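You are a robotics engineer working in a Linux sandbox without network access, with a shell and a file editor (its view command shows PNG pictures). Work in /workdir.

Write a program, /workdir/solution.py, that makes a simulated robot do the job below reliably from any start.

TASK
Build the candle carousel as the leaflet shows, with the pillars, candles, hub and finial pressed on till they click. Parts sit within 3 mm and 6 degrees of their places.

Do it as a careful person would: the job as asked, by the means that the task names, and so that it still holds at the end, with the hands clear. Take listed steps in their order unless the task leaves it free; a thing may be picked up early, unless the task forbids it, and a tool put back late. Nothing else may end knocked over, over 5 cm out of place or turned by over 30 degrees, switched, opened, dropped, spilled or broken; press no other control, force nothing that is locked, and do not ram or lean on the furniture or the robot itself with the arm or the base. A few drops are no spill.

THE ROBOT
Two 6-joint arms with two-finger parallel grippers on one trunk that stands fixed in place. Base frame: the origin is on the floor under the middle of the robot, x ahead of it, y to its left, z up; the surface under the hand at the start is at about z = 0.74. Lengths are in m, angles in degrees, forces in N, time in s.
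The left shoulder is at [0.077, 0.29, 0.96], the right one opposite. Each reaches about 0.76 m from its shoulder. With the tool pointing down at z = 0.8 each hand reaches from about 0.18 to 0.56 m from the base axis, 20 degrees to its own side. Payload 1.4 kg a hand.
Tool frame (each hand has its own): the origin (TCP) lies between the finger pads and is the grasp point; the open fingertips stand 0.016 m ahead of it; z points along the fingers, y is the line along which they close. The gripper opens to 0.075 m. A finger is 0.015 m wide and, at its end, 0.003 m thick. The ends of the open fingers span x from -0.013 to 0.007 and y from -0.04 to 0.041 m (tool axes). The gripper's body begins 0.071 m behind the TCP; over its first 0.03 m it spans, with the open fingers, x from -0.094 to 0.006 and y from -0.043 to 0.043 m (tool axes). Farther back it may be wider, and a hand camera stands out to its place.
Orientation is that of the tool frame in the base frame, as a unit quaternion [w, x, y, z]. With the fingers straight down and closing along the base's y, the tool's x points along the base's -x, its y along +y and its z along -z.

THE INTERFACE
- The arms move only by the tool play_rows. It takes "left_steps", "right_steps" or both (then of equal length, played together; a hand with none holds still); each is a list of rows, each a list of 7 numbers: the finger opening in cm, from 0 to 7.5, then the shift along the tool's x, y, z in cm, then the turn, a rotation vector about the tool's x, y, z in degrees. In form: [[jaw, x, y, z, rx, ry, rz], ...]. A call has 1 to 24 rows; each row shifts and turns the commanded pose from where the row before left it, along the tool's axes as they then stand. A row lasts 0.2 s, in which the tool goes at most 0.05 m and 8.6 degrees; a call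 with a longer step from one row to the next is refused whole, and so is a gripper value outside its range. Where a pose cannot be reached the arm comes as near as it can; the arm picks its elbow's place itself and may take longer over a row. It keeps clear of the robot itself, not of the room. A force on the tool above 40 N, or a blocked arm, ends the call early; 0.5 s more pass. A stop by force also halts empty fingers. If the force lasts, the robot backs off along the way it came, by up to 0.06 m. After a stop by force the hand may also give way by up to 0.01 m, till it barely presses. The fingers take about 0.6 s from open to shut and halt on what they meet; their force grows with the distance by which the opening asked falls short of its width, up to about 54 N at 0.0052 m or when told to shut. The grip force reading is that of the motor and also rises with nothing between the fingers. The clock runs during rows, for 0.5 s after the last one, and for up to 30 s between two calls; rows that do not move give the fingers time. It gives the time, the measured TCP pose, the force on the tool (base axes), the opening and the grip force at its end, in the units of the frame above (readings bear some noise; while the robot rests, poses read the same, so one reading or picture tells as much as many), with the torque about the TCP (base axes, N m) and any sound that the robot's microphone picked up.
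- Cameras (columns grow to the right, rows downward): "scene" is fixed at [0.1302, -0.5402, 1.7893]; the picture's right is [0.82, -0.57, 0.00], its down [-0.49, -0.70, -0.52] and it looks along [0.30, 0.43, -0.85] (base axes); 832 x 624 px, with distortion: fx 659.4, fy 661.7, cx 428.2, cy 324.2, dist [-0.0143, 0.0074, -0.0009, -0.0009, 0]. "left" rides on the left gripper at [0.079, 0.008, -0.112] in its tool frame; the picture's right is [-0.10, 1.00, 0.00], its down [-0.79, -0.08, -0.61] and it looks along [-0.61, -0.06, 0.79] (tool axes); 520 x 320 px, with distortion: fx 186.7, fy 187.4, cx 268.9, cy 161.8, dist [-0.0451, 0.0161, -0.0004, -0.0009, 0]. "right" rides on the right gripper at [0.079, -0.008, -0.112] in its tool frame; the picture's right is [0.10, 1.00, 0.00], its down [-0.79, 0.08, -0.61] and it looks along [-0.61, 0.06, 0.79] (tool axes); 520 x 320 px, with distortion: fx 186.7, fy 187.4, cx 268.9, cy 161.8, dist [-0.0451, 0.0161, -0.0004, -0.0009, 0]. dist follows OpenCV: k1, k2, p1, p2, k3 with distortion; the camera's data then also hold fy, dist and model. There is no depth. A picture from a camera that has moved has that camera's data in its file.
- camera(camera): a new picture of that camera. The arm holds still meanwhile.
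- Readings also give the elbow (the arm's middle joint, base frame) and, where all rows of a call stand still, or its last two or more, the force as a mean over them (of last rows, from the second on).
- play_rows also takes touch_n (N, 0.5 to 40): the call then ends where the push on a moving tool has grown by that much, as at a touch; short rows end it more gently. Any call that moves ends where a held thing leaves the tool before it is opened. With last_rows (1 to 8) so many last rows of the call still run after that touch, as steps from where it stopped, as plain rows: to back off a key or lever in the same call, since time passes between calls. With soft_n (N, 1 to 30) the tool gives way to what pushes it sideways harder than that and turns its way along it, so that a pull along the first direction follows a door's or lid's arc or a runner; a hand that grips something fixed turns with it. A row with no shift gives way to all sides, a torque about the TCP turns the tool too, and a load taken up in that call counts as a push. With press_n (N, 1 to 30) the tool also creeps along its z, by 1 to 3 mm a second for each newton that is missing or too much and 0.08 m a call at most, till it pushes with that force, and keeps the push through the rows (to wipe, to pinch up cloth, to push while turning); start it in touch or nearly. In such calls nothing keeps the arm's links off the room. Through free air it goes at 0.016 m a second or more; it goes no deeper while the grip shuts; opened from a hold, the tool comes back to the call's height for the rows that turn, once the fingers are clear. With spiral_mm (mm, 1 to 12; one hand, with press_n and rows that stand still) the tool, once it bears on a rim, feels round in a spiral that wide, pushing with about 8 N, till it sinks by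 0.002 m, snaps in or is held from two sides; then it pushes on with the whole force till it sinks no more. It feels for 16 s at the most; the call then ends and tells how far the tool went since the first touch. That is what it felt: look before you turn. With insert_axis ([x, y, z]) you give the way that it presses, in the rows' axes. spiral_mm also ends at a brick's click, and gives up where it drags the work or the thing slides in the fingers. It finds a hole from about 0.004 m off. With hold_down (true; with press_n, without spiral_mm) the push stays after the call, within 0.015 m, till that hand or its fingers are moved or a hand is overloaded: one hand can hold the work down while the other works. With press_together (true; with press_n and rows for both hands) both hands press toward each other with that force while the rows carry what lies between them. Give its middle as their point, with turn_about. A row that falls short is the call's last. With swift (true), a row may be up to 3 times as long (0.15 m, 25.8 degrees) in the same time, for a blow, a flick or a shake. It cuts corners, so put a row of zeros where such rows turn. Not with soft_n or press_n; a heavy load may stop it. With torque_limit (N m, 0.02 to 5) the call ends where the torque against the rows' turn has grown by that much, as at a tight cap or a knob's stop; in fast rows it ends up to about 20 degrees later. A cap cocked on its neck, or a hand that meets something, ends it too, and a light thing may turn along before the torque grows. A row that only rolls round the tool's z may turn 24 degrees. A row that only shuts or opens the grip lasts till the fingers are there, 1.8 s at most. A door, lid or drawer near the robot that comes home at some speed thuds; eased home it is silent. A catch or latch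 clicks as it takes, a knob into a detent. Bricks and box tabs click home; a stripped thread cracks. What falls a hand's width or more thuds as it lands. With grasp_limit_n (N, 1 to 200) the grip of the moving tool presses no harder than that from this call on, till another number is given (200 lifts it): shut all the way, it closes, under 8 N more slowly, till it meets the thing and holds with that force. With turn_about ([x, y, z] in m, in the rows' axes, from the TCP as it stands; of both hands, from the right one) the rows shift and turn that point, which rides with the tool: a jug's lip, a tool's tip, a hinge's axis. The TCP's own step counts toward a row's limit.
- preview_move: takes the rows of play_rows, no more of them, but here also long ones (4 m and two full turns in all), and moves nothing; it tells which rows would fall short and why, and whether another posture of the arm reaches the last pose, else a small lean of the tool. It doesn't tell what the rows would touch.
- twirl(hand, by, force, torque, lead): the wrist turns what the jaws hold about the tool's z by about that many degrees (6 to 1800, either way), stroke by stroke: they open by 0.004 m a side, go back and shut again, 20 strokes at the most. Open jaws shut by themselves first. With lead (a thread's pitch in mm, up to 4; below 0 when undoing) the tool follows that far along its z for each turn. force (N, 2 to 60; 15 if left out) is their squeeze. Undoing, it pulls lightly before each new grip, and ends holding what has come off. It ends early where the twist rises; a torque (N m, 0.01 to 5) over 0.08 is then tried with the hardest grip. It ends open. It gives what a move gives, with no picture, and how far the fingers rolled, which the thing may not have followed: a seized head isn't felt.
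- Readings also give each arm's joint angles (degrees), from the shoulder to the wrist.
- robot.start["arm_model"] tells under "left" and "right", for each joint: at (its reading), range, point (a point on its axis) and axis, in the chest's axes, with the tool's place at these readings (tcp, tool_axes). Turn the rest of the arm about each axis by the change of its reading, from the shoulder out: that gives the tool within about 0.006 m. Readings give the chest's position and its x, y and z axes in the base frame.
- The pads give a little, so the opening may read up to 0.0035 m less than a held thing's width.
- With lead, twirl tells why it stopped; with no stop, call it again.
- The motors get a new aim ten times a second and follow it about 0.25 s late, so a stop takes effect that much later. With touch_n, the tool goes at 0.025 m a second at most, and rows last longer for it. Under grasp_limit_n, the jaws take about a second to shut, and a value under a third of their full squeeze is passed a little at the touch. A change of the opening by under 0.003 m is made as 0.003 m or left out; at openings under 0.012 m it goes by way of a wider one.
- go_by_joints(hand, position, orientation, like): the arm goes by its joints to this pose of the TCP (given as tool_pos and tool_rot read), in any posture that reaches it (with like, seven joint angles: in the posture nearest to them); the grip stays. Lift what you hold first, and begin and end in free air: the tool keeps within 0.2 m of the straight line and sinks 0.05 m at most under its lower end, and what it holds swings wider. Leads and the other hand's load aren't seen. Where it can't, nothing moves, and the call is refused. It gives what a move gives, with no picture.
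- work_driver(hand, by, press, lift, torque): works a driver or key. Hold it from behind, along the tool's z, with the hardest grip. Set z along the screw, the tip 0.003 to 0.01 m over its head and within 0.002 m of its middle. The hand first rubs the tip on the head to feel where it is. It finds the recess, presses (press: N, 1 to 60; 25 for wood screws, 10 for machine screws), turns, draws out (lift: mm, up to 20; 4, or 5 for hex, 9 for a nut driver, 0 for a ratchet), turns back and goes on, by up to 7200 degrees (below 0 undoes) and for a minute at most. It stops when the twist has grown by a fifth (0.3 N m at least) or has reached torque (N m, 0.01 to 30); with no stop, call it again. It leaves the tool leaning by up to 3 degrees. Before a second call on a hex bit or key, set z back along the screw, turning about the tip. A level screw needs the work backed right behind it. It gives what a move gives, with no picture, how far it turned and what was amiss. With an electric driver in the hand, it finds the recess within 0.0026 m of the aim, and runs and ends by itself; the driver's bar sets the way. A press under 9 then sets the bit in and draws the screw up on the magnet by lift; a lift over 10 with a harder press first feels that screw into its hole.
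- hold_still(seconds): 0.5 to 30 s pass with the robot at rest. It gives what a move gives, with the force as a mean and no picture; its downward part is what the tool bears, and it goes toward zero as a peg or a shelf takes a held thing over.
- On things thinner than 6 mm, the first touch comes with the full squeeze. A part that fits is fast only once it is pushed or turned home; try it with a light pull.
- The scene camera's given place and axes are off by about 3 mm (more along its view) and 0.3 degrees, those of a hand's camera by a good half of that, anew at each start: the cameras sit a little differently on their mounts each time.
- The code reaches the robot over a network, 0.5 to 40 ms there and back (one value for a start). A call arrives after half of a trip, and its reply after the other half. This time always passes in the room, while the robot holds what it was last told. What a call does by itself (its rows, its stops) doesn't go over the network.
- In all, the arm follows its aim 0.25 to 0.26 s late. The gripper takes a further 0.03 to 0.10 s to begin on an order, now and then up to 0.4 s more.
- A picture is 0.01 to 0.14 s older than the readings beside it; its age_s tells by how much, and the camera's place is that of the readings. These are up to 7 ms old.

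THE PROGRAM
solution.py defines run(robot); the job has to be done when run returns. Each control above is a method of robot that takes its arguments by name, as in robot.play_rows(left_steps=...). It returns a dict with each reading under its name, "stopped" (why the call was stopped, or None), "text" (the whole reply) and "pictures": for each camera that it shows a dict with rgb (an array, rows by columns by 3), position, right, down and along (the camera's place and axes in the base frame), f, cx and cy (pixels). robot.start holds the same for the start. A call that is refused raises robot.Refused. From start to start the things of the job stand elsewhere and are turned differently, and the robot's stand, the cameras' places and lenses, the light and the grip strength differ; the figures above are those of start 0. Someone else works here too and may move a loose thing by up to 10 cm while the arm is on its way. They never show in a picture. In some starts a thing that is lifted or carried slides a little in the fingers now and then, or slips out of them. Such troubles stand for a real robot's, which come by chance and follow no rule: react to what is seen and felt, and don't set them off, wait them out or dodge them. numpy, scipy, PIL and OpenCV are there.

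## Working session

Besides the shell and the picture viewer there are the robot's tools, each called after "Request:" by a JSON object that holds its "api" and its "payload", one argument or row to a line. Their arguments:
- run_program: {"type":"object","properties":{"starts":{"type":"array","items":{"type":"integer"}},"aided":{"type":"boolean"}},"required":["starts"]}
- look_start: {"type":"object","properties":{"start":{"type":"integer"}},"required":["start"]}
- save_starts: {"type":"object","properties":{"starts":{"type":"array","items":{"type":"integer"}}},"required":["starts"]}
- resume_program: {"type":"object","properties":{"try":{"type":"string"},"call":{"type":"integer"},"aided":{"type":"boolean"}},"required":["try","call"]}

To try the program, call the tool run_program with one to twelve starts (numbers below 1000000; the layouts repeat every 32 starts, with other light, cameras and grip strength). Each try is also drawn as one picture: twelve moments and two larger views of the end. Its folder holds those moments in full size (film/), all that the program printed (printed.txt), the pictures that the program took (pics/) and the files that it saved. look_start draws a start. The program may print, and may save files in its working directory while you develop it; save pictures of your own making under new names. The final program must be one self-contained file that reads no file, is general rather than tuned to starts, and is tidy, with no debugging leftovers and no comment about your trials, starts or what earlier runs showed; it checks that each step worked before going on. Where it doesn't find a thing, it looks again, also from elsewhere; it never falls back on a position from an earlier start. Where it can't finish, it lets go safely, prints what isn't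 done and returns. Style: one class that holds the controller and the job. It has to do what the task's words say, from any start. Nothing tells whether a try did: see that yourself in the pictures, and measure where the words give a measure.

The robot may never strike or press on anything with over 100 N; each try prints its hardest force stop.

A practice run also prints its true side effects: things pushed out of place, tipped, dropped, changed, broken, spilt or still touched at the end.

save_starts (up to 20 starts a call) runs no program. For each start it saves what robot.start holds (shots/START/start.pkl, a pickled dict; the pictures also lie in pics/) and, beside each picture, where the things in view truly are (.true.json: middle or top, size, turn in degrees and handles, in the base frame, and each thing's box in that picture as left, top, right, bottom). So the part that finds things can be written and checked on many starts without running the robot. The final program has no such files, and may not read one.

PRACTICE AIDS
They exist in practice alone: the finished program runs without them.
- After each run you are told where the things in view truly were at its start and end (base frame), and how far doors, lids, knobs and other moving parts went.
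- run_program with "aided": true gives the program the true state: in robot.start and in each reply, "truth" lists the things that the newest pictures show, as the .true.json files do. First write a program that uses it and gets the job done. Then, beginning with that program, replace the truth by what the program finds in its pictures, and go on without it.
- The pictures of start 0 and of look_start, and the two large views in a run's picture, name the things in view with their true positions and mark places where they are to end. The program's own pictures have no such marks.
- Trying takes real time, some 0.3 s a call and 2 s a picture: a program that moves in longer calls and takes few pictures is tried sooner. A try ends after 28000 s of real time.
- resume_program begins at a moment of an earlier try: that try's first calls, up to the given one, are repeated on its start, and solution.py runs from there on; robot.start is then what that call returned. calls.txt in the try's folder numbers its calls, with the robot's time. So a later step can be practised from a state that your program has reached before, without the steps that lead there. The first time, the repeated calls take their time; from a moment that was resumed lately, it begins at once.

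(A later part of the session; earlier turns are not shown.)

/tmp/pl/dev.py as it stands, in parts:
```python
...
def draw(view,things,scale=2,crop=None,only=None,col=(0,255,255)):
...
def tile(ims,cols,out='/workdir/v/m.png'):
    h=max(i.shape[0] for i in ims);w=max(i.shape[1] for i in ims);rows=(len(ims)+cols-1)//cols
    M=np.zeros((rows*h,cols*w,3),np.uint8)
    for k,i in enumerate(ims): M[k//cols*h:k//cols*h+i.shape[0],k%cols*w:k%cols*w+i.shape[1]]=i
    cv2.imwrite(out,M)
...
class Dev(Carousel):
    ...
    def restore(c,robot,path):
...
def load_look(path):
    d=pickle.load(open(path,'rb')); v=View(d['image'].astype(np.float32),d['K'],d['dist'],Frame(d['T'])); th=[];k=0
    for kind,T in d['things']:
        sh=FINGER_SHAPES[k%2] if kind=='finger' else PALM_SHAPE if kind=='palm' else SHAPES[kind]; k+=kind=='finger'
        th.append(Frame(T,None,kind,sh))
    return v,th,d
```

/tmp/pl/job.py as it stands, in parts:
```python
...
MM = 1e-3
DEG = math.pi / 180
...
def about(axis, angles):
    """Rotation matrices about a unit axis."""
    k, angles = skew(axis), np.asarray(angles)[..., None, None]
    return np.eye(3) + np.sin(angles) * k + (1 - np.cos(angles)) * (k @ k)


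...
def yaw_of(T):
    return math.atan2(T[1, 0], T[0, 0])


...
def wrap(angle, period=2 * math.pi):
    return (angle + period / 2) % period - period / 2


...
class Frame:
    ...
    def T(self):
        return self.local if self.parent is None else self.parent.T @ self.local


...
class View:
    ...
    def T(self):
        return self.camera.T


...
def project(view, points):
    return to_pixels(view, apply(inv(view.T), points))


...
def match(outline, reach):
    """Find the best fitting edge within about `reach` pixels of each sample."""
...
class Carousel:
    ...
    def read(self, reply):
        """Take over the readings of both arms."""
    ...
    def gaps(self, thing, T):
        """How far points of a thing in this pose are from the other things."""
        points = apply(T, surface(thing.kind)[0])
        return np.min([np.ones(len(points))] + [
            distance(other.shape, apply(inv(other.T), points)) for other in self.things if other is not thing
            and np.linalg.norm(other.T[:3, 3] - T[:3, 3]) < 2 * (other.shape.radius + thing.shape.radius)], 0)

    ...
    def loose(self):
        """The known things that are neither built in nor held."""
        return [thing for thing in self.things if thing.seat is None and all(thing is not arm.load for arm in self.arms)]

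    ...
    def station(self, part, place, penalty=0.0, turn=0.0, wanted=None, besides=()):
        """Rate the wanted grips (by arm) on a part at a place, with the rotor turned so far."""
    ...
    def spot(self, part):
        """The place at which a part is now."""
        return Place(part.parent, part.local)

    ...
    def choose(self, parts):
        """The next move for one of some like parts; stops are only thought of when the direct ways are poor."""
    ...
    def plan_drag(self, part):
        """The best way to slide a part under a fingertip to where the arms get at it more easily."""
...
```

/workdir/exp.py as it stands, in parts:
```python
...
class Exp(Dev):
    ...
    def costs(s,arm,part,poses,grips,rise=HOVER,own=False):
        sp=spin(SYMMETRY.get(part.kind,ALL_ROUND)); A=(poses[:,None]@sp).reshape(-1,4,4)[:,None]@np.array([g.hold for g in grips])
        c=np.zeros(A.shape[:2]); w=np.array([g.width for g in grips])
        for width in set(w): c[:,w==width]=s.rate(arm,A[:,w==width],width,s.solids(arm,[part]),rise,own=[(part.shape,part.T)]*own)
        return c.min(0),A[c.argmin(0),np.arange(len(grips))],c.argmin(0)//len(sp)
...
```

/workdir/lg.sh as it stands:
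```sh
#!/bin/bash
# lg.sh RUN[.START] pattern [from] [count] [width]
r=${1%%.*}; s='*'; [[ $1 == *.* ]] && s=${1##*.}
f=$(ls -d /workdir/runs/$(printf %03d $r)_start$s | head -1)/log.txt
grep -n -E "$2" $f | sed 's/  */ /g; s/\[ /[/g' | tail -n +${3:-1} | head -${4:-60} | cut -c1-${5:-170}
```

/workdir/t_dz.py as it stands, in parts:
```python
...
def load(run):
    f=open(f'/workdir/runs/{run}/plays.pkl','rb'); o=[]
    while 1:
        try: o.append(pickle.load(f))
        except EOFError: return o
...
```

```bash
cd /workdir && ./lg.sh 43.9 'MOVE|TROUBLE|DRAG|POKE|SIGHT|RELEASED|thud|GONE' 1 200 190 | tail -42
```

```text
433:[654] MOVE candle right cost 0.6 from [399.8 -256.1 746. ] to base [427.3 48.4 759.6] grip [0. 0. 45.] [0.5 0. -0.9] 
437:[660] SIGHT finial 0.86 was 0.46 [364.5 -87.8 747.1] False [-1.2 -2.5 -0.6]
455:[703] RELEASED candle 0.74/62 [0. 0. -0.3] tilt 0.1
462:[703] MOVE yoke right cost 3.9 from [636.5 -400.7 740.5] to base [524.7 38. 888.2] grip [0. 45. 7.] [0. -0.6 -0.8] 
484:[747] RELEASED yoke 0.81/258 [0.2 0. 0.1] tilt 0.1
490:[747] MOVE hub left cost 0.9 from [331.9 28. 739. ] to turntable [523.9 37.8 931.4] grip [0. 0. 20.] [0.6 0. -0.8] 
511:[795] RELEASED hub 0.82/183 [-0. 0. 0.2] tilt 0.0
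516:[795] MOVE vane left cost 2.5 from [411.9 407.4 763.6] to hub [541.3 31.3 960.9] grip [21. 0. 5.4] [0.8 0. -0.6] 
533:[830] RELEASED vane 0.94/40 [0.4 -0.1 0.1] tilt 1.8
538:[830] MOVE vane left cost 3.6 from [408.3 332.5 764.4] to hub [526.9 19.1 960.8] grip [21. 0. 5.4] [0.8 0. -0.6] 
560:[883] RELEASED vane 0.60/31 [0.1 -0. -1.2] tilt 0.6
565:[883] MOVE vane left cost 5.5 from [389.1 220.2 751.4] to hub [506.9 45. 960.8] grip [34. 0. 5.4] [-0.5 0.2 -0.8] askew
589:[942] RELEASED vane 0.76/178 [0.6 0.1 1.3] tilt 2.7
594:[942] POKE vane 45 cost 0.2
602:[956] MOVE vane left cost 5.5 from [755.7 347.7 752.4] to hub [510.6 50.7 960.5] grip [8. 0. 5.4] [-0.5 -0.2 -0.8] askew
624:[1001] RELEASED vane 0.90/165 [0.4 -0.1 1.3] tilt 1.5
629:[1001] MOVE vane left cost 10.9 from [473.6 583. 750.8] to table [368.1 439.5 752.3] grip [8. 0. 5.4] [0. 0.5 -0.9] 
641:[1029] RELEASED vane 0.62/120 [10.3 0.6 3.8] tilt 1.3
647:[1029] POKE vane 60 cost 0.2
655:[1045] MOVE vane left cost 2.8 from [358. 440.1 753.2] to hub [512.5 53.2 960.3] grip [21. 0. 5.4] [-0.5 0.2 -0.8] askew
684:[1116] RELEASED vane 0.86/162 [0.4 0.1 1.6] tilt 2.0
689:[1116] TROUBLE the hands cannot get at the vane
694:[1116] SIGHT vane 1.24 new [591. 345.3 750.1] False 
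695:[1116] TROUBLE the hands cannot get at the vane
700:[1116] SIGHT vane 1.25 new [591. 345.3 750.1] False 
701:[1116] TROUBLE the hands cannot get at the vane
706:[1116] SIGHT vane 1.25 new [591. 345.3 750.3] False 
707:[1116] TROUBLE the hands cannot get at the vane
712:[1116] SIGHT vane 1.25 new [590.9 345.3 750.5] False 
713:[1116] TROUBLE the hands cannot get at the vane
718:[1116] SIGHT vane 1.24 new [590.5 345.2 751.6] False 
719:[1116] TROUBLE the hands cannot get at the vane
724:[1116] SIGHT vane 1.25 new [591. 345.3 750.1] False 
725:[1116] TROUBLE the hands cannot get at the vane
730:[1116] SIGHT vane 1.23 new [589.8 345.3 753.5] False 
731:[1116] TROUBLE the hands cannot get at the vane
736:[1116] SIGHT vane 1.23 new [590. 345.3 752.6] False 
737:[1116] TROUBLE the hands cannot get at the vane
742:[1116] SIGHT vane 1.25 new [590.8 345.3 750.6] False 
743:[1116] TROUBLE the hands cannot get at the vane
748:[1116] SIGHT vane 1.23 new [590.1 345.3 752.6] False 
749:[1116] TROUBLE the hands cannot get at the vane
```

```bash
cd /workdir && cat show.py | head -50; ls runs/043_start9 | head -50 | tr '\n' ' '; ./lg.sh 43.9 'vane.*\[5[89]' 1 10 200; sed -n 686,696p runs/043_start9/log.txt | cut -c1-200
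```

```text
"""show.py run cols scale n[:kind[:width]] ... -> v/m.png (suffix r on n = raw)"""
from dev import *
import glob
_r=(sys.argv[1]+'.*').split('.'); run=glob.glob(f'/workdir/runs/{int(_r[0]):03d}_start{_r[1]}')[0]; cols=int(sys.argv[2]); sc=float(sys.argv[3]); ims=[]
for a in sys.argv[4:]:
    a=a.split(':'); raw=a[0].endswith('r'); v,th,d=load_look(f'{run}/looks/{int(a[0].rstrip("r")):03d}.pkl'); crop=None
    if len(a)>1:
        if a[1]=='tcp': p=min((H[:3,3] for H in d['hands']),key=lambda p:np.linalg.norm(project(v,p)-v.K[:2,2])+1000*np.linalg.norm(p-v.T[:3,3]))
        elif a[1] in 'LR': p=d['hands']['LR'.index(a[1])][:3,3]
        else:
            k=a[1].rstrip('0123456789'); t=[t for t in th if t.kind==k][int(a[1][len(k):] or 0)]; p=apply(t.T,t.shape.centre)
        crop=(*project(v,p),int(a[2]) if len(a)>2 else 120)
    im=draw(v,th,sc,crop,only=[] if raw else None); cv2.putText(im,a[0],(3,14),0,.5,(255,255,255)); ims.append(im)
tile(ims,cols)
c22.ck c257.ck c306.ck c314.ck c341.ck c375.ck c407.ck c439.ck c471.ck c505.ck c538.ck c580.ck c608.ck c61.ck c636.ck c684.ck c737.ck c745.ck c789.ck c807.ck c815.ck c893.ck c894.ck c895.ck c896.ck c897.ck c898.ck c899.ck c900.ck c901.ck c902.ck c903.ck c97.ck calls.txt film film.png log.txt looks pics plays.pkl printed.txt solution.py 281:[406] DOUBT vane 0.58/14 0.00 0.03 [588.5 344.5 752.2]
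694:[1116] SIGHT vane 1.24 new [591. 345.3 750.1] False 
700:[1116] SIGHT vane 1.25 new [591. 345.3 750.1] False 
706:[1116] SIGHT vane 1.25 new [591. 345.3 750.3] False 
712:[1116] SIGHT vane 1.25 new [590.9 345.3 750.5] False 
718:[1116] SIGHT vane 1.24 new [590.5 345.2 751.6] False 
724:[1116] SIGHT vane 1.25 new [591. 345.3 750.1] False 
730:[1116] SIGHT vane 1.23 new [589.8 345.3 753.5] False 
736:[1116] SIGHT vane 1.23 new [590. 345.3 752.6] False 
742:[1116] SIGHT vane 1.25 new [590.8 345.3 750.6] False 
[1116] CHECKPOINT c893 call 893 real 1269 robot 654
[1116]    STEP vane
[1116] LOOK 197 scene moved [ 0. -0.  0.  0.  0. -0.] 0.84s cand 0.27/16
[1116]    TROUBLE the hands cannot get at the vane

[1116] CHECKPOINT c894 call 894 real 1272 robot 655
[1116]    STEP vane
[1116] LOOK 198 scene moved [ 0. -0.  0.  0.  0.  0.] 1.27s cand 0.25/17
[1116]    SIGHT vane 1.24 new [591.  345.3 750.1] False 
[1116]    TROUBLE the hands cannot get at the vane
```

```bash
cd /workdir && export OMP_NUM_THREADS=1 && cat > t_ck.py <<'E'
"""load a checkpoint offline: from t_ck import *; s=ck('043_start9/c893')"""
from dev import *
class Fake:
    start=None; Refused=Exception
def ck(path):
    os.makedirs('/tmp/w',exist_ok=True); os.chdir('/tmp/w')
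    s=Dev.restore(Fake(),f'/workdir/runs/{path}.ck'); s.p=lambda *a:print(*a); return s
E
python3 show.py 43.9 2 4 197:vane5:140 197r:vane5:140; python3 - <<'E'
from t_ck import *
s=ck('043_start9/c893')
for t in s.things:
    if t.kind in('vane','leaflet','tray','base'): print(t.kind,t.T[:3,3]/MM,t.T[:3,0].round(2),t.T[:3,2].round(2),bool(t.seat),t.parent and t.parent.kind)
print(s.table)
E
```

```text
vane [516.1  22.6 961.8] [-0.4 -0.9 -0. ] [-0. -0.  1.] True hub
leaflet [790.4 139.1 744.5] [ 1.  -0.2 -0. ] [ 0. -0.  1.] False None
vane [542.3  42.2 961.6] [ 1.   0.1 -0. ] [0. 0. 1.] True hub
vane [590.5 345.  752.2] [ 0.1 -1.  -0.1] [ 0.5 -0.1  0.8] False None
base [525.2  38.3 741.3] [0.9 0.4 0. ] [-0.  0.  1.] False None
tray [485.8 329.9 740. ] [ 1.  -0.1  0. ] [-0.  0.  1.] False None
vane [531.5  57.2 961.5] [ 0.4  0.9 -0.1] [-0.   0.1  1. ] True hub
vane [504.7  38.  961.7] [-1.  -0.1 -0. ] [-0. -0.  1.] True hub
vane [512.   55.6 962.1] [-0.6  0.8 -0.1] [-0.1  0.   1. ] True hub
[[ 0.1 -0.7]
 [ 1.1  0.9]]
```

View /workdir/v/m.png

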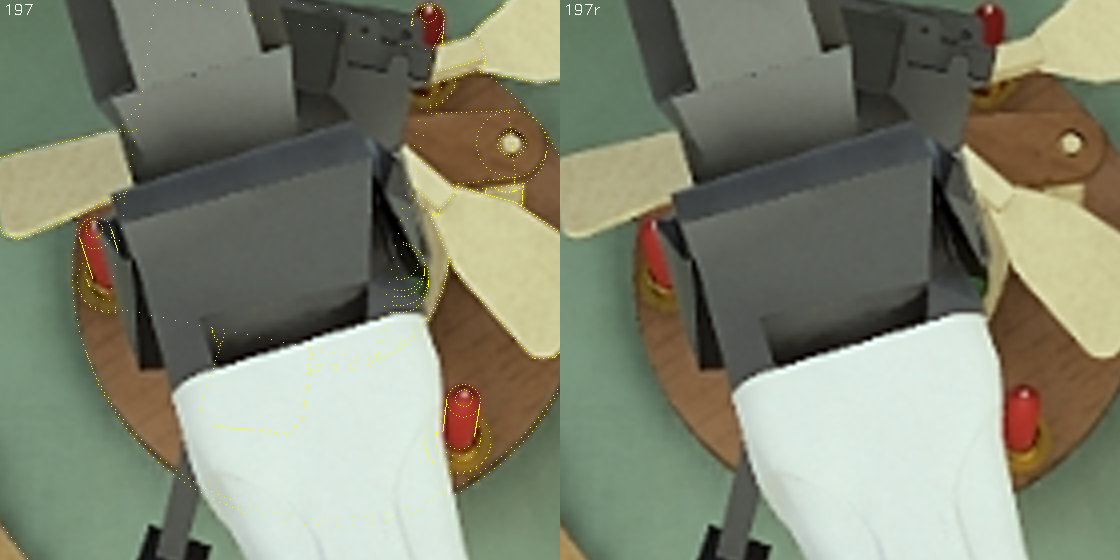

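```bash
cd /workdir && export OMP_NUM_THREADS=1 && python3 show.py 43.9 2 3 197:vane2:160 197r:vane2:160; cat > t_why.py <<'E'
from t_ck import *
s=ck(sys.argv[1]); kind=sys.argv[2]
for part in [t for t in s.loose() if t.kind==kind]:
    st=s.station(part,s.spot(part)); print(part.T[:3,3]/MM,'feasible grips',np.isfinite(st.costs).sum(1),st.costs.min(1))
    print('gaps',s.gaps(part,part.T).min()/MM)
    t=time.time(); m=s.plan_drag(part); print('drag',m.cost,m.place and m.place.T[:3,3]/MM,time.time()-t)
    t=time.time(); m=s.choose([part]); print('choose',m.cost,time.time()-t)
E
python3 t_why.py 043_start9/c893 vane
```

```text
[590.5 345.  752.2] feasible grips [0 0] [inf inf]
gaps 0.8993592157246766
drag inf None 0.07818078994750977
choose inf 0.010934591293334961
```

View /workdir/v/m.png

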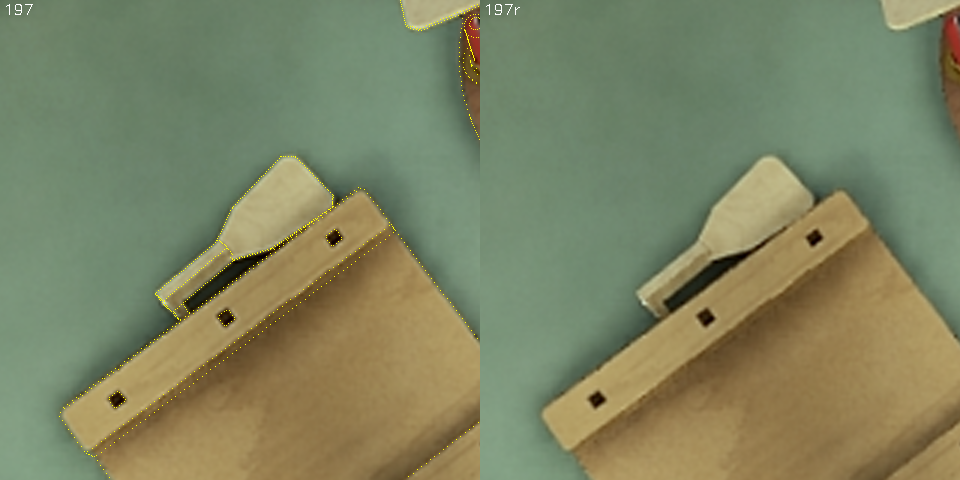

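```bash
cd /workdir && ./lg.sh 43.16 'MOVE|TROUBLE|DRAG|POKE|SIGHT vane|RELEASED|thud|GONE|HELD' 1 200 175 | tail -36
```

```text
586:[1048] MOVE vane left cost 5.0 from [359.7 353.6 764.7] to hub [567.3 34.5 960.4] grip [21. 0. 5.4] [0.8 0. -0.6] 
605:[1082] RELEASED vane 0.87/40 [0.4 0. 0.7] tilt 1.9
610:[1082] GONE? tree 0.00/29 0.00 [516.1 25.8 769.6]
611:[1082] POKE vane 45 cost 0.4
620:[1102] MOVE vane left cost 4.3 from [420.6 532.6 751.8] to hub [559.1 13. 960.3] grip [21. 0. 5.4] [0.8 0.2 -0.6] askew
647:[1163] RELEASED vane 0.63/50 [0.4 -0.3 0.4] tilt 1.8
653:[1163] MOVE vane left cost 9.3 from [592.3 423.5 751.9] to table [305.3 121.5 752.3] grip [8. 0. 5.4] [0.3 0. -0.9] 
668:[1194] RELEASED vane 0.93/98 [-0.1 0.2 0.1] tilt 0.4
673:[1194] MOVE vane right cost 3.5 from [305.9 121.8 752.4] to hub [539.4 13.9 960.6] grip [21. 0. 5.4] [-0.6 0.2 -0.7] askew
690:[1232] RELEASED vane 0.78/141 [0.2 0.1 -0.3] tilt 1.2
696:[1232] MOVE vane left cost 12.0 from [529.5 226.3 765. ] to table [305.3 121.5 752.3] grip [21. 0. 5.4] [0.5 0. -0.9] 
708:[1271] RELEASED vane 0.39/99 [-0.1 -1.6 -0.5] tilt 1.2
715:[1271] SIGHT vane 1.08 was 0.32 [288.3 113.5 752. ] False [-15.5 -7.8 -0.8]
716:[1271] MOVE vane right cost 2.0 from [288.3 113.5 752. ] to hub [531.9 29.5 960.5] grip [21. 0. 5.4] [-0.8 0. -0.6] 
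719:[1287] SIGHT vane 0.74 was 0.16 [289.7 116.1 752.7] False [1.2 2.6 1.3]
721:[1287] TROUBLE the vane lies otherwise than expected
728:[1287] POKE vane 60 cost 0.1
736:[1303] MOVE vane right cost 4.3 from [289.5 115.2 751.5] to hub [538.9 14.2 960.2] grip [21. 0. 5.4] [-0.6 0.2 -0.7] askew
758:[1342] RELEASED vane 0.80/136 [0.5 0. 1. ] tilt 2.3
764:[1342] TROUBLE the hands cannot get at the vane
770:[1342] SIGHT vane 1.24 new [906.3 416.1 752. ] False 
771:[1342] TROUBLE the hands cannot get at the vane
777:[1342] SIGHT vane 1.24 new [906. 415.9 752.6] False 
778:[1342] TROUBLE the hands cannot get at the vane
784:[1342] SIGHT vane 1.24 new [906.6 416.4 751.4] False 
785:[1342] TROUBLE the hands cannot get at the vane
791:[1342] SIGHT vane 1.24 new [906.3 416.2 751.9] False 
792:[1342] TROUBLE the hands cannot get at the vane
798:[1342] SIGHT vane 1.24 new [906. 415.9 752.7] False 
799:[1342] TROUBLE the hands cannot get at the vane
805:[1342] SIGHT vane 1.24 new [905.9 415.9 752.6] False 
806:[1342] TROUBLE the hands cannot get at the vane
812:[1342] SIGHT vane 1.24 new [906.6 416.4 751.4] False 
813:[1342] TROUBLE the hands cannot get at the vane
819:[1342] SIGHT vane 1.24 new [906.6 416.4 751.4] False 
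820:[1342] TROUBLE the hands cannot get at the vane
```

```bash
cd /workdir && export OMP_NUM_THREADS=1 && ./lg.sh 43.16 '(SIGHT|DOUBT) vane.*\[(7|8|9)[0-9][0-9]' 1 14 175; python3 - <<'E'
import json,glob
for f in glob.glob('/workdir/shots/16/pics/*scene*.true.json'):
    d=json.load(open(f))
    for t in (d if isinstance(d,list) else d.get('things',d)):
        if 'vane' in str(t) or 'leaf' in str(t): print(str(t)[:200])
E
python3 show.py 43.16 2 1 1 230 2>&1 | tail -1; ls runs/043_start16/looks | tail -2
```

```text
17:[0] SIGHT vane 1.23 new [786.3 257.9 751.7] False 
26:[15] DOUBT vane 0.01/75 -0.52 1.00 [786.3 257.9 751.8]
27:[15] SIGHT vane 1.24 was 0.01 [853.7 280.1 752.3] False [67.5 22.3 0.5]
30:[21] DOUBT vane 0.16/52 -0.03 0.95 [853.9 280.1 752. ]
31:[21] SIGHT vane 0.99 was 0.16 [874.7 297.9 751.6] False [20.8 17.8 -0.4]
33:[28] DOUBT vane 0.04/72 -0.12 1.00 [874.3 298.1 751.5]
34:[28] SIGHT vane 1.22 was 0.04 [894.7 325.2 752.1] False [20.4 27.1 0.6]
46:[39] DOUBT vane 0.15/40 -0.24 1.00 [894.7 325.4 751.9]
50:[39] SIGHT vane 1.24 was 0.15 [909.7 373.8 751.2] False [15. 48.4 -0.7]
61:[62] DOUBT vane 0.01/84 -0.82 1.00 [910.3 373.7 751.5]
63:[62] SIGHT vane 1.27 was 0.01 [876.2 473.8 752.1] False [-34.1 100.1 0.6]
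75:[80] DOUBT vane 0.03/60 -0.68 1.00 [876.2 473.9 752.1]
76:[80] SIGHT vane 1.28 was 0.03 [801. 514.2 752.1] False [-75.2 40.3 0.1]
87:[98] DOUBT vane 0.05/47 -0.66 1.00 [800.9 514.3 752.5]
{'name': 'vane', 'centre': [0.402, 0.351, 0.767], 'size': [0.113, 0.039, 0.031], 'yaw': 9.0, 'tilt': 2, 'foot_top_z': [0.749, 0.785], 'box': [185, 351, 215, 411]}
{'name': 'vane', 'centre': [0.612, 0.457, 0.747], 'size': [0.113, 0.039, 0.031], 'yaw': 54.0, 'tilt': 31, 'foot_top_z': [0.716, 0.778], 'box': [113, 262, 170, 298]}
{'name': 'vane', 'centre': [0.424, 0.203, 0.767], 'size': [0.113, 0.039, 0.031], 'yaw': 9.0, 'tilt': 2, 'foot_top_z': [0.749, 0.784], 'box': [263, 327, 292, 386]}
{'name': 'vane', 'centre': [0.459, 0.504, 0.747], 'size': [0.113, 0.039, 0.031], 'yaw': -21.0, 'tilt': 31, 'foot_top_z': [0.716, 0.778], 'box': [109, 334, 144, 395]}
{'name': 'vane', 'centre': [0.772, 0.301, 0.747], 'size': [0.113, 0.039, 0.031], 'yaw': 94.0, 'tilt': 31, 'foot_top_z': [0.716, 0.778], 'box': [184, 181, 241, 210]}
{'name': 'vane', 'centre': [0.572, 0.225, 0.767], 'size': [0.113, 0.039, 0.031], 'yaw': 9.0, 'tilt': 2, 'foot_top_z': [0.749, 0.784], 'box': [242, 253, 271, 310]}
FileNotFoundError: [Errno 2] No such file or directory: '/workdir/runs/043_start16/looks/001.pkl'
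227.pkl
228.pkl
```

```bash
cd /workdir && ./lg.sh 43.16 'SIGHT vane' 7 60 130; ./lg.sh 43.16 'MOVE vane' 1 3 130; cat runs/043_start16/printed.txt | tail -30 | cut -c1-200
```

```text
27:[15] SIGHT vane 1.24 was 0.01 [853.7 280.1 752.3] False [67.5 22.3 0.5]
31:[21] SIGHT vane 0.99 was 0.16 [874.7 297.9 751.6] False [20.8 17.8 -0.4]
34:[28] SIGHT vane 1.22 was 0.04 [894.7 325.2 752.1] False [20.4 27.1 0.6]
42:[32] SIGHT vane 1.22 was 0.00 [588.9 434.3 751.6] False [-3.7 10.4 -0.6]
43:[32] SIGHT vane 1.20 was 0.04 [359.2 364.6 770.5] False [-0.4 10.8 6.3]
44:[32] SIGHT vane 1.20 was 0.00 [418.7 543.6 752.6] False [-2. 11.1 0.8]
49:[39] SIGHT vane 1.24 was 0.03 [590.8 423.2 753.1] False [1.8 -11.1 1.6]
50:[39] SIGHT vane 1.24 was 0.15 [909.7 373.8 751.2] False [15. 48.4 -0.7]
51:[39] SIGHT vane 1.00 was 0.01 [420. 531.7 751.9] False [1.2 -11.9 -0.7]
62:[62] SIGHT vane 1.25 was 0.05 [359.6 353.9 764.3] True [1.7 -9.7 4.1]
63:[62] SIGHT vane 1.27 was 0.01 [876.2 473.8 752.1] False [-34.1 100.1 0.6]
76:[80] SIGHT vane 1.28 was 0.03 [801. 514.2 752.1] False [-75.2 40.3 0.1]
88:[98] SIGHT vane 1.25 was 0.05 [716.4 496.6 753.4] False [-84.5 -17.7 1. ]
109:[122] SIGHT vane 1.24 was 0.00 [654. 411.8 752. ] False [-60. -84.9 -1.9]
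117:[138] SIGHT vane 1.27 was 0.02 [661.3 335.6 753. ] False [7.3 -76.1 0.8]
136:[164] SIGHT vane 1.20 was 0.00 [753.9 259.9 752.3] False [92.5 -75.7 -0.8]
154:[191] SIGHT vane 1.25 was 0.01 [870.2 293.7 752.9] False [116.3 33.8 0.6]
171:[212] SIGHT vane 1.20 was 0.01 [909.7 385. 751.5] False [39.7 91.4 -1.7]
186:[236] SIGHT vane 1.29 was 0.01 [863.1 485.5 752.8] False [-46.6 100.5 1.4]
202:[272] SIGHT vane 1.27 was 0.00 [707.2 493.2 751.5] False [-155.9 7.7 -1.2]
209:[290] SIGHT vane 1.27 was 0.02 [657.6 426.3 753.3] False [-49.6 -66.9 1.9]
229:[404] SIGHT vane 1.27 was 0.00 [879. 470.2 752.1] False [221.3 44. -1.5]
250:[496] SIGHT vane 1.18 was 0.00 [706.8 281. 751.8] False [-172.3 -189.3 -0.2]
264:[510] SIGHT vane 1.19 was 0.01 [769.7 258. 751.8] False [63. -23. -0.1]
275:[524] SIGHT vane 1.19 was 0.01 [834. 268.9 752.4] False [64.3 10.9 0.7]
291:[549] SIGHT vane 1.29 was 0.01 [905.4 355.6 752.8] False [71.5 86.8 0.3]
306:[567] SIGHT vane 1.26 was 0.03 [906.8 416.5 751.4] False [1.4 60.9 -1.3]
715:[1271] SIGHT vane 1.08 was 0.32 [288.3 113.5 752. ] False [-15.5 -7.8 -0.8]
719:[1287] SIGHT vane 0.74 was 0.16 [289.7 116.1 752.7] False [1.2 2.6 1.3]
770:[1342] SIGHT vane 1.24 new [906.3 416.1 752. ] False 
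777:[1342] SIGHT vane 1.24 new [906. 415.9 752.6] False 
784:[1342] SIGHT vane 1.24 new [906.6 416.4 751.4] False 
791:[1342] SIGHT vane 1.24 new [906.3 416.2 751.9] False 
798:[1342] SIGHT vane 1.24 new [906. 415.9 752.7] False 
805:[1342] SIGHT vane 1.24 new [905.9 415.9 752.6] False 
812:[1342] SIGHT vane 1.24 new [906.6 416.4 751.4] False 
819:[1342] SIGHT vane 1.24 new [906.6 416.4 751.4] False 
555:[1006] MOVE vane left cost 2.7 from [380.8 205. 765.3] to hub [562.2 16.4 960.3] grip [21. 0. 5.4] [0.8 0. -0.6] 
564:[1013] MOVE vane left cost 3.4 from [380.7 205.1 765.1] to hub [562.4 16.1 960.1] grip [21. 0. 5.4] [0.8 0. -0.6] 
586:[1048] MOVE vane left cost 5.0 from [359.7 353.6 764.7] to hub [567.3 34.5 960.4] grip [21. 0. 5.4] [0.8 0. -0.6] 
HALT ('TROUBLE', Trouble('the hands cannot get at the vane'))
real 1539s robot 1342s clicks 7
```

```bash
cd /workdir && cat > t_walk.py <<'E'
import re,glob,sys,numpy as np
for f in sorted(glob.glob('/workdir/runs/%s*/log.txt'%(sys.argv[1] if len(sys.argv)>1 else ''))):
    out=[]
    for l in open(f):
        m=re.match(r'\[(\d+)\]\s+SIGHT (\w+) ([\d.]+) was [\d.]+ \[([^\]]*)\] (\w+) \[([^\]]*)\]',l)
        if m:
            p=np.array(m[4].split(),float); d=np.array(m[6].split(),float)
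            if np.hypot(*d[:2])>16: out.append('%s@%s(%d,%d)d%d'%(m[2][:3],m[1],p[0],p[1],np.hypot(*d[:2])))
    if out: print(f.split('/')[3],len(out),' '.join(out[:5]),'...' if len(out)>7 else '',' '.join(out[5:][-2:]))
E
python3 t_walk.py
```

```text
037_start21 2 van@14(188,283)d309 fin@23(179,-14)d95  
038_start14 2 hub@35(257,261)d17 van@41(706,537)d100  
038_start22 1 pil@50(391,-307)d52  
038_start3 5 van@17(760,161)d78 hub@22(359,65)d27 van@22(780,162)d20 hub@44(350,33)d33 tre@51(310,-232)d19  
038_start5 5 van@17(525,97)d80 tre@17(452,-413)d31 van@24(549,75)d32 van@37(604,54)d58 van@47(645,53)d40  
039_start0 12 van@510(696,394)d26 van@1109(697,398)d22 van@1317(700,402)d17 van@1408(704,418)d16 van@1530(494,204)d152 ... van@1620(704,417)d24 van@1674(697,398)d21
040_start0 8 van@761(674,486)d52 van@768(687,534)d49 van@809(578,288)d200 van@1207(355,438)d26 van@1263(588,-59)d158 ... van@1483(583,359)d25 van@1486(590,379)d21
041_start1 7 van@14(638,616)d61 van@27(254,692)d122 van@31(629,697)d81 van@53(546,758)d103 van@96(288,392)d331  van@145(415,556)d80 van@186(180,686)d303
041_start2 2 van@15(608,364)d51 van@15(314,503)d58  
041_start3 10 van@14(747,163)d67 van@20(773,162)d26 van@29(814,174)d42 van@34(834,186)d22 can@45(404,-227)d35 ... van@116(768,422)d22 tur@186(577,-14)d29
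041_start4 8 van@78(596,104)d115 van@1004(584,124)d101 van@1164(573,154)d48 van@1223(450,530)d18 van@1226(465,536)d16 ... van@1254(534,642)d95 van@1276(526,701)d59
041_start5 5 van@15(513,102)d71 tre@15(452,-413)d31 van@24(543,77)d38 van@36(587,61)d47 van@46(647,54)d60  
041_start6 6 van@14(523,218)d64 van@19(535,196)d25 van@33(582,152)d64 van@43(626,136)d46 van@53(673,132)d47  van@57(686,144)d17
043_start11 13 van@17(554,87)d79 van@17(279,561)d80 van@24(577,65)d31 van@30(604,50)d30 van@34(199,574)d80 ... fin@585(205,169)d35 fin@859(236,185)d31
043_start12 7 van@16(557,331)d76 van@22(524,302)d17 van@22(549,314)d19 bas@272(528,34)d18 tre@272(494,26)d28  can@298(354,-284)d28 can@316(343,-257)d21
043_start14 1 van@19(499,283)d276  
043_start15 12 van@16(565,410)d73 van@30(504,379)d68 van@36(486,359)d26 van@60(474,338)d25 van@112(658,-330)d66 ... van@760(175,520)d244 van@797(311,551)d138
043_start16 22 van@15(853,280)d71 van@21(874,297)d27 van@28(894,325)d33 van@39(909,373)d50 van@62(876,473)d105 ... van@567(906,416)d60 van@1271(288,113)d17
043_start7 2 van@17(307,552)d35 van@346(547,437)d19  
043_start9 29 van@17(671,319)d77 van@17(648,381)d77 van@24(640,336)d34 van@24(676,360)d34 van@27(693,355)d17 ... van@503(610,497)d94 van@551(742,346)d93
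```

```bash
cd /workdir && export OMP_NUM_THREADS=1 && cat > t_walk2.py <<'E'
from dev import *
import re,glob
# body-frame motion of table vanes between looks
for run in sys.argv[1:]:
    log=open(f'/workdir/runs/{run}/log.txt').read().split('\n'); times={}
    for l in log:
        m=re.match(r'\[(\d+)\] LOOK (\d+)',l)
        if m: times[int(m[2])]=int(m[1])
    prev=None; out=[]
    for n in sorted(times)[:14]:
        try: d=pickle.load(open(f'/workdir/runs/{run}/looks/{n:03d}.pkl','rb'))
        except: continue
        V=[T for k,T in d['things'] if k=='vane' and T[2,3]<0.758]
        if prev:
            for T in V:
                if not prev[1]: continue
                P=min(prev[1],key=lambda P:np.linalg.norm(P[:3,3]-T[:3,3])); dd=T[:3,3]-P[:3,3]
                if np.linalg.norm(dd)>.018 and np.linalg.norm(dd)<.13:
                    a=yaw_of(P); b=wrap(yaw_of(T)-a); loc=about(Z,-(a+b/2))@dd
                    out.append('t%d(%d,%d) v(%d,%d) %d°'%(prev[0],T[0,3]/MM,T[1,3]/MM,loc[0]/MM,loc[1]/MM,b/DEG))
        prev=(times[n],V)
    print(run,'; '.join(out))
E
python3 t_walk2.py 043_start16 043_start9 043_start11 043_start15 041_start1 041_start3 041_start5 041_start6 041_start2 043_start12; grep -n '"vane"' -A8 src/b2_parts.py | head -20
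```

```text
043_start16 t15(853,280) v(-1,-71) 32°; t21(874,298) v(0,-27) 12°; t28(894,325) v(-1,-33) 14°; t39(909,373) v(-1,-50) 22°; t62(876,473) v(-1,-105) 48°
043_start9 t17(671,319) v(-1,-77) 34°; t17(648,381) v(-2,-76) 34°; t24(640,335) v(0,-34) 15°; t24(676,360) v(-1,-34) 15°; t32(712,349) v(0,-19) 8°; t32(604,344) v(-1,-21) 9°; t38(740,347) v(0,-28) 13°; t51(803,359) v(-8,-63) 28°; t61(836,393) v(2,-47) 19°
043_start11 t17(554,87) v(-1,-79) 35°; t17(279,561) v(-2,-80) 36°; t24(577,65) v(-1,-31) 14°; t30(603,51) v(-1,-30) 13°; t34(200,574) v(-3,-80) 36°; t40(651,42) v(0,-47) 21°; t48(684,46) v(0,-34) 15°
043_start15 t16(565,410) v(-1,-73) 32°; t30(504,379) v(-1,-68) 31°; t36(486,359) v(0,-26) 11°; t60(474,338) v(0,-24) 11°
041_start1 t27(254,692) v(-3,-122) 56°
041_start3 t14(747,163) v(-18,-64) 17°; t20(773,162) v(-1,-26) 11°; t29(814,174) v(-1,-42) 18°; t34(833,186) v(0,-22) 10°; t58(890,274) v(-4,-104) 44°; t62(889,298) v(2,-24) 12°
041_start5 t15(513,102) v(-9,-70) 34°
041_start6 t14(523,218) v(-2,-64) 28°; t19(535,196) v(0,-25) 10°; t33(582,152) v(-1,-64) 29°; t43(626,136) v(-2,-46) 21°; t53(673,132) v(-7,-47) 18°
041_start2 t15(608,364) v(59,19) 13°
043_start12 t16(557,331) v(-12,27) 65°
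45:        "vane": make_shape([], [box(-3.3, 3.3, -3.3, 3.3, -12, 0, PALE), box(-4.5, 42.3, -4.9, 4.9, 0, 10.7, PALE),
46-                                blade]),
47-        "leaflet": make_shape([], [box(0, 2, -210, 210, 0, 297, PAPER, pose(R=about(Y, 30 * DEG))),
48-                                   box(0, 188, -210, 210, 0, 1, PAPER)], 6),
49-        "finial": make_shape(lathe([(0, 7.8), (12, 7.8), (17, 9.3), (23, 9.3), (31, 6.5), (46, 0.4)], BRASS)),
50-    }
51-
52-
53-SHAPES = kit_shapes()
```

```bash
cd /workdir && awk '/^\[7[4-9][0-9]\]|^\[8[0-5][0-9]\]/' runs/043_start15/log.txt | sed 's/  */ /g; s/\[ /[/g' | cut -c1-210 | head -70
```

```text
[747] LOOK 139 right moved [0.1 -1. -0.6 -0. -0.1 0.1] 0.26s fini 0.48/84
[747] DOUBT finial 0.48/84 0.79 0.96 [536.1 -268.2 748.5]
[747] SIGHT finial 0.74 was 0.48 [536.1 -266.3 749.6] False [0.1 1.9 1.1]
[747] confirm vane 0.76/178 True [0.8 -0.6 -2. ] [0.2 -0.3 -0.1]
[749] LOOK 140 right moved [-0. 1.5 -0.2 -0. -0. -0.1] 0.46s fini 0.33/40
[749] near 0.64/199
[753] shut 9.0 9.8 [-0.1 -0.4 -1. ]
[754] LOOK 141 right moved [-0.6 -0.4 0.7 -0. -0.2 0.1] 0.30s leaf 0.21/43 vane 0.74/170
[754] load 0.74/170
[760] LOOK 142 right moved [0.1 -0.4 0.6 -0.1 -0.1 -0.2] 0.49s yoke 0.54/108 vane 0.00/71 tree 0.49/32 tree 0.48/17 vane 0.79/159
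[760] load 0.79/159
[760] LOOK 143 scene moved [0. -0. 0. 0. 0. -0.] 1.20s yoke 0.36/105 vane 0.00/82 cand 0.54/21 cand 0.53/20 bloc 0.53/41
[760] DOUBT block 0.53/41 0.09 1.00 [299.7 -467. 740. ]
[760] DOUBT vane 0.00/82 -1.00 1.00 [401.7 427.5 751.8]
[760] SIGHT vane 0.79 was 0.00 [175.9 520.5 752.4] False [-225.8 93. 0.5]
[763] LOOK 144 right moved [0. -0. 0.1 -0.1 -0. -0. ] 1.13s vane 0.78/155
[763] load 0.78/155
[770] down 10 0.6,0.1,2.9/0.0 -0.9,-0.2,-0.9/0.0 -1.2,-0.2,-5.1/0.0 -0.7,0.3,-9.6/0.0
[770] home [-0.7 0.3 2.4] [-0. 0.2 -0. ] soft 4.1
[772] push 2.5 [0.2 0.6 -1.5] 0
[774] LOOK 145 right moved [-0. 0.4 0.1 -0.1 0. 0.2] 1.40s 
[774] RELEASED vane 0.87/177 [0.7 0.1 1.5] tilt 2.7
[774] CHECKPOINT c583 call 583 real 881 robot 413
[774] STEP vane
[774] LOOK 146 scene moved [0. -0. 0. 0. 0. -0.] 1.10s yoke 0.43/114 cand 0.53/20 bloc 0.53/42
[774] DOUBT block 0.53/42 0.10 1.00 [299.6 -467. 740. ]
[774] MOVE vane left cost 3.3 from [474.1 337.8 752.1] to hub [486.8 -49. 960.3] grip [21. 0. 5.4] [0.8 0.2 -0.6] askew
[786] play l 16 at [468.1 355.2 793.7] w 23.7 heard: thud
[786] LOOK 147 left moved [0.3 0.2 0.2 -0.2 -0.1 0. ] 1.21s pill 0.46/68
[786] confirm vane 0.80/67 True [0. 0.1 -0.1] [-0.1 -0. -0. ]
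[788] LOOK 148 left moved [0.2 -0.5 0.1 0. -0. -0.1] 1.32s 
[788] near 0.71/42
[790] shut 9.0 9.8 [2.8 -0.7 1.2]
[792] LOOK 149 left moved [0. 0.2 -0.8 -0.1 -0. -0. ] 1.39s vane 0.82/43
[792] load 0.82/43
[797] LOOK 150 left moved [0.2 -0.3 -0.6 0.1 0.1 -0. ] 0.67s vane 0.76/41
[797] load 0.76/41
[797] LOOK 151 scene moved [0. -0. 0. 0. 0. 0.] 1.80s yoke 0.25/67 hub 0.21/25 vane 0.03/29
[797] DOUBT vane 0.03/29 0.20 0.51 [176.3 520.5 752.3]
[797] SIGHT vane 1.03 was 0.03 [311.3 551.9 752.4] False [135. 31.4 0.1]
[799] LOOK 152 left moved [-0.1 -0.3 0.3 -0. -0.1 -0.1] 1.02s vane 0.76/41
[799] load 0.76/41
[806] down 10 -0.2,-0.6,2.9/0.0 -0.1,0.2,-1.0/0.0 0.4,0.1,-4.5/0.0 0.5,0.6,-8.2/0.0 -0.1,0.6,-11.4/0.0
[806] home [-0.3 0.6 0.6] [0.1 -0. 0.1] soft 8.0
[808] push 2.5 [-0.8 -1.5 -1. ] 0
[810] LOOK 153 left moved [0.7 0.5 -0. 0.1 -0.1 0.1] 1.24s 
[810] RELEASED vane 0.84/43 [0.5 0.1 0.4] tilt 2.2
[810] CHECKPOINT c611 call 611 real 919 robot 434
[810] STEP vane
[810] LOOK 154 scene moved [-0. -0. 0. 0. -0. 0.] 1.15s yoke 0.26/59
[810] MOVE vane left cost 2.9 from [311.3 552. 752.4] to hub [452. -36.4 960.1] grip [21. 0. 5.4] [-0.5 0.2 -0.8] askew
[819] LOOK 155 left moved [0.4 -0.2 0.5 0.2 -0.1 0. ] 0.75s leaf 0.52/106 vane 0.54/82
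[819] DOUBT leaflet 0.52/106 0.01 0.01 [684.7 -163.6 743.9]
[819] DOUBT vane 0.54/82 0.24 0.95 [446. 240.3 765.1]
[819] confirm vane 0.67/171 True [0.2 -0.4 -1.2] [-2.6 -0.2 -0.7]
[822] LOOK 156 left moved [-0.5 0.1 1.3 0.3 0.2 0.2] 0.75s vane 0.53/78
[822] near 0.66/182
[825] shut 8.7 9.8 [-0.4 0.2 0.2]
[826] LOOK 157 left moved [-0.1 0.5 -0.7 -0.1 -0. 0. ] 0.35s vane 0.71/150
[826] load 0.71/150
[831] LOOK 158 left moved [-0.1 0.6 0.5 0.1 -0.1 0. ] 1.41s vane 0.62/129
[831] load 0.62/129
[831] LOOK 159 scene moved [0. -0. 0. 0. 0. 0.] 1.75s yoke 0.30/47
[834] LOOK 160 left moved [-0.6 -0.3 -0.2 -0. 0.2 -0. ] 1.87s vane 0.64/132
[834] load 0.64/132
[840] down 9 -0.5,0.0,3.1/0.0 -0.6,0.9,0.7/0.0 -0.8,1.0,-1.4/0.0 -0.1,0.6,-4.1/0.0 -0.0,0.6,-8.6/0.0 0.6,-0.2,-10.3/0.0
[840] home [0.5 -0.2 1.7] [-0.2 -0.1 -0.2] soft 5.8
[842] push 2.5 [-0.3 0.7 -0.2] 0
[843] play l 1 at [423.5 -26.3 977.5] w 22.8 heard: thud
[844] play l 4 at [401.7 -15.9 1005.7] w 22.8 heard: thud
```

```bash
cd /workdir && ./lg.sh 43.15 'SIGHT vane|thud|HELD|TROUBLE|MOVE vane|DRAG' 1 60 150
```

```text
15:[0] SIGHT vane 1.26 new [445.7 240.7 764.3] True 
16:[0] SIGHT vane 1.30 new [309.4 6.5 752.4] False 
17:[0] SIGHT vane 1.29 new [638.7 404.1 751.6] False 
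18:[0] SIGHT vane 1.29 new [587.9 122.5 752.7] False 
19:[0] SIGHT vane 1.15 new [397.7 357. 757.8] False 
20:[0] SIGHT vane 1.09 new [401.9 428.7 752.4] False 
29:[16] SIGHT vane 1.28 was 0.00 [565.7 410.4 752.6] False [-73.1 6.3 1.1]
34:[30] SIGHT vane 1.26 was 0.03 [504.4 379.5 752.1] False [-61.3 -30.9 -0.5]
39:[36] SIGHT vane 1.28 was 0.07 [486.8 359.6 752.1] False [-17.5 -19.9 0. ]
54:[60] SIGHT vane 1.24 was 0.07 [474. 338. 752.6] False [-12.8 -21.6 0.4]
55:[60] MOVE vane right cost 6.5 from [309.7 6.4 752.4] to table [593.5 -335.1 752.3] grip [8. 0. 5.4] [0.3 -0. -0.9] 
92:[112] SIGHT vane 1.24 was 0.05 [658.5 -330.1 753.2] False [66.1 5.3 1. ]
146:[178] SIGHT vane 1.02 was 0.46 [478.5 351.2 760.1] False [32.5 110.7 -4.4]
175:[228] TROUBLE the place for the tree has moved
213:[276] SIGHT vane 1.24 was 0.11 [446. 240.4 764.1] True [-212.5 570.2 12.3]
289:[427] SIGHT vane 0.98 was 0.04 [659.2 -331.1 751.6] False [182.8 -673.8 1.4]
371:[537] SIGHT vane 0.96 was 0.50 [168.6 510.7 752.2] False [-489.8 840.9 0.4]
493:[719] MOVE vane left cost 2.9 from [402.1 427.3 751.5] to hub [452.2 -35.7 959.9] grip [21. 0. 5.4] [-0.6 0.2 -0.7] askew
498:[736] HELD UP stopped in row 1 (left hand): the force on the tool passed its limit at 40 N (the readings are from after the stop); the commanded p
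499:[736] TROUBLE the left arm was held up
505:[736] SIGHT vane 1.26 was 0.01 [658.3 -330.1 753.8] False [491. -841. 1.7]
506:[736] MOVE vane right cost 2.1 from [658.3 -330.1 753.8] to hub [455.4 -54.1 959.9] grip [21. 0. 5.4] [-0.5 0. -0.9] 
521:[760] SIGHT vane 0.79 was 0.00 [175.9 520.5 752.4] False [-225.8 93. 0.5]
534:[774] MOVE vane left cost 3.3 from [474.1 337.8 752.1] to hub [486.8 -49. 960.3] grip [21. 0. 5.4] [0.8 0.2 -0.6] askew
535:[786] play l 16 at [468.1 355.2 793.7] w 23.7 heard: thud
547:[797] SIGHT vane 1.03 was 0.03 [311.3 551.9 752.4] False [135. 31.4 0.1]
559:[810] MOVE vane left cost 2.9 from [311.3 552. 752.4] to hub [452. -36.4 960.1] grip [21. 0. 5.4] [-0.5 0.2 -0.8] askew
577:[843] play l 1 at [423.5 -26.3 977.5] w 22.8 heard: thud
578:[844] play l 4 at [401.7 -15.9 1005.7] w 22.8 heard: thud
585:[844] MOVE vane left cost 3.9 from [587.6 121.8 751.8] to hub [472.7 -61.9 960.2] grip [21. 0. 5.4] [0.8 0.2 -0.6] askew
588:[851] SIGHT vane 1.13 was 0.90 [584.4 120.9 753.2] False [-3.2 -0.8 1.4]
611:[875] MOVE vane left cost 4.5 from [399.4 356.3 753.7] to hub [452.2 -36.2 960.3] grip [21. 0. 5.4] [-0.5 0.2 -0.8] askew
614:[884] SIGHT vane 1.10 was 0.90 [404.2 354.1 762.7] False [4.8 -2.1 9. ]
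615:[884] SIGHT vane 0.76 new [187.3 456.1 746.2] False 
617:[884] TROUBLE the vane lies otherwise than expected
634:[907] MOVE vane left cost 4.5 from [446.1 240.3 765.1] to hub [486.6 -47.3 960.5] grip [21. 0. 5.4] [0.6 0. -0.8] 
637:[920] SIGHT vane 1.00 was 0.94 [446.4 240.4 764.9] True [0.4 0.1 -0.4]
660:[952] DRAG vane left [404. 354.5 762.6] [435.1 470.4 762.6] [-0. 0. -1.]
663:[964] SIGHT vane 1.27 was 0.90 [398.9 357.7 754.5] False [-5.2 3. -8. ]
665:[964] TROUBLE the vane lies otherwise than expected
671:[964] MOVE vane left cost 9.5 from [399.8 357.6 752. ] to table [368.1 439.5 752.3] grip [8. 0. 5.4] [0. 0.5 -0.9] 
675:[976] SIGHT vane 1.17 was 0.96 [399.4 357.7 753.4] False [0. 0. 0.3]
702:[1010] MOVE vane left cost 3.3 from [367. 442.4 752.2] to hub [455.5 -31. 960.2] grip [21. 0. 5.4] [-0.5 0.2 -0.8] askew
705:[1017] SIGHT vane 1.16 was 0.84 [366.7 442.8 752.2] False [-0.2 0.2 -0. ]
729:[1040] DRAG vane left [182.3 453.9 744.2] [267.2 538.7 744.2] [-0.5 0.1 -0.9]
730:[1040] HELD UP None left hand out of reach, approached as far as the arm can: row 21 (row 21: the arm would meet the robot's body; short by 0.007 
731:[1040] TROUBLE the left arm was held up
737:[1040] DRAG vane left [182.3 453.9 744.3] [286.2 513.9 744.3] [-0.2 -0.2 -0.9]
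738:[1040] HELD UP None left hand out of reach, approached as far as the arm can: row 1 (row 1: the arm would meet the robot's body; short by 0.006 m 
739:[1040] TROUBLE the left arm was held up
745:[1040] DRAG vane left [182.3 453.9 744.3] [267.2 538.8 744.3] [-0.5 -0.1 -0.9]
805:[1196] SIGHT vane 0.88 new [174.6 513.3 752.1] False 
806:[1196] MOVE vane left cost 8.8 from [175. 513.8 752.1] to table [368.1 439.5 752.3] grip [21. 0. 5.4] [0.2 -0. -1. ] 
812:[1212] TROUBLE the vane is not between the jaws
```

```bash
cd /workdir && export OMP_NUM_THREADS=1 && cat > t_at.py <<'E'
"""t_at.py RUN.START cols scale width x y z n[r] ... : crops about a world point"""
from dev import *
import glob
_r=(sys.argv[1]+'.*').split('.'); run=glob.glob(f'/workdir/runs/{int(_r[0]):03d}_start{_r[1]}')[0]; cols=int(sys.argv[2]); sc=float(sys.argv[3]); w=int(sys.argv[4]); p=np.array(sys.argv[5:8],float)*MM; ims=[]
for a in sys.argv[8:]:
    v,th,d=load_look(f'{run}/looks/{int(a.rstrip("r")):03d}.pkl')
    im=draw(v,th,sc,(*project(v,p),w),only=[] if a.endswith('r') else None); cv2.putText(im,a,(3,14),0,.5,(255,255,255)); ims.append(im)
tile(ims,cols)
E
grep -n "LOOK.*scene" runs/043_start15/log.txt | awk '{print $1,$3}' | tr '\n' ' ' | cut -c1-900; python3 t_at.py 43.15 3 1.7 220 280 430 750 143r 146r 146 151r 154r 154
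```

```text
25:[16] 2 50:[60] 11 65:[85] 16 74:[91] 18 87:[112] 23 105:[129] 26 121:[152] 31 137:[168] 34 157:[192] 39 166:[206] 41 169:[206] 42 183:[236] 47 193:[253] 50 210:[276] 55 228:[292] 58 240:[328] 63 253:[343] 66 265:[374] 71 272:[392] 73 275:[392] 74 293:[427] 78 307:[454] 83 321:[472] 86 337:[497] 91 354:[514] 94 369:[537] 99 383:[557] 102 395:[577] 107 408:[597] 110 420:[618] 115 422:[618] 115 437:[640] 118 450:[659] 123 464:[679] 127 476:[698] 132 491:[719] 135 503:[736] 138 518:[760] 143 532:[774] 146 545:[797] 151 558:[810] 154 571:[831] 159 584:[844] 162 597:[862] 167 610:[875] 170 621:[884] 172 631:[907] 175 646:[936] 180 658:[952] 183 669:[964] 185 684:[987] 190 691:[993] 192 700:[1010] 195 714:[1029] 200 727:[1040] 203 735:[1040] 204 743:[1040] 205 754:[1074] 208 778:[1145] 219 804:[1196] 230 816:[1212] 233 840:[1257] 244 
```

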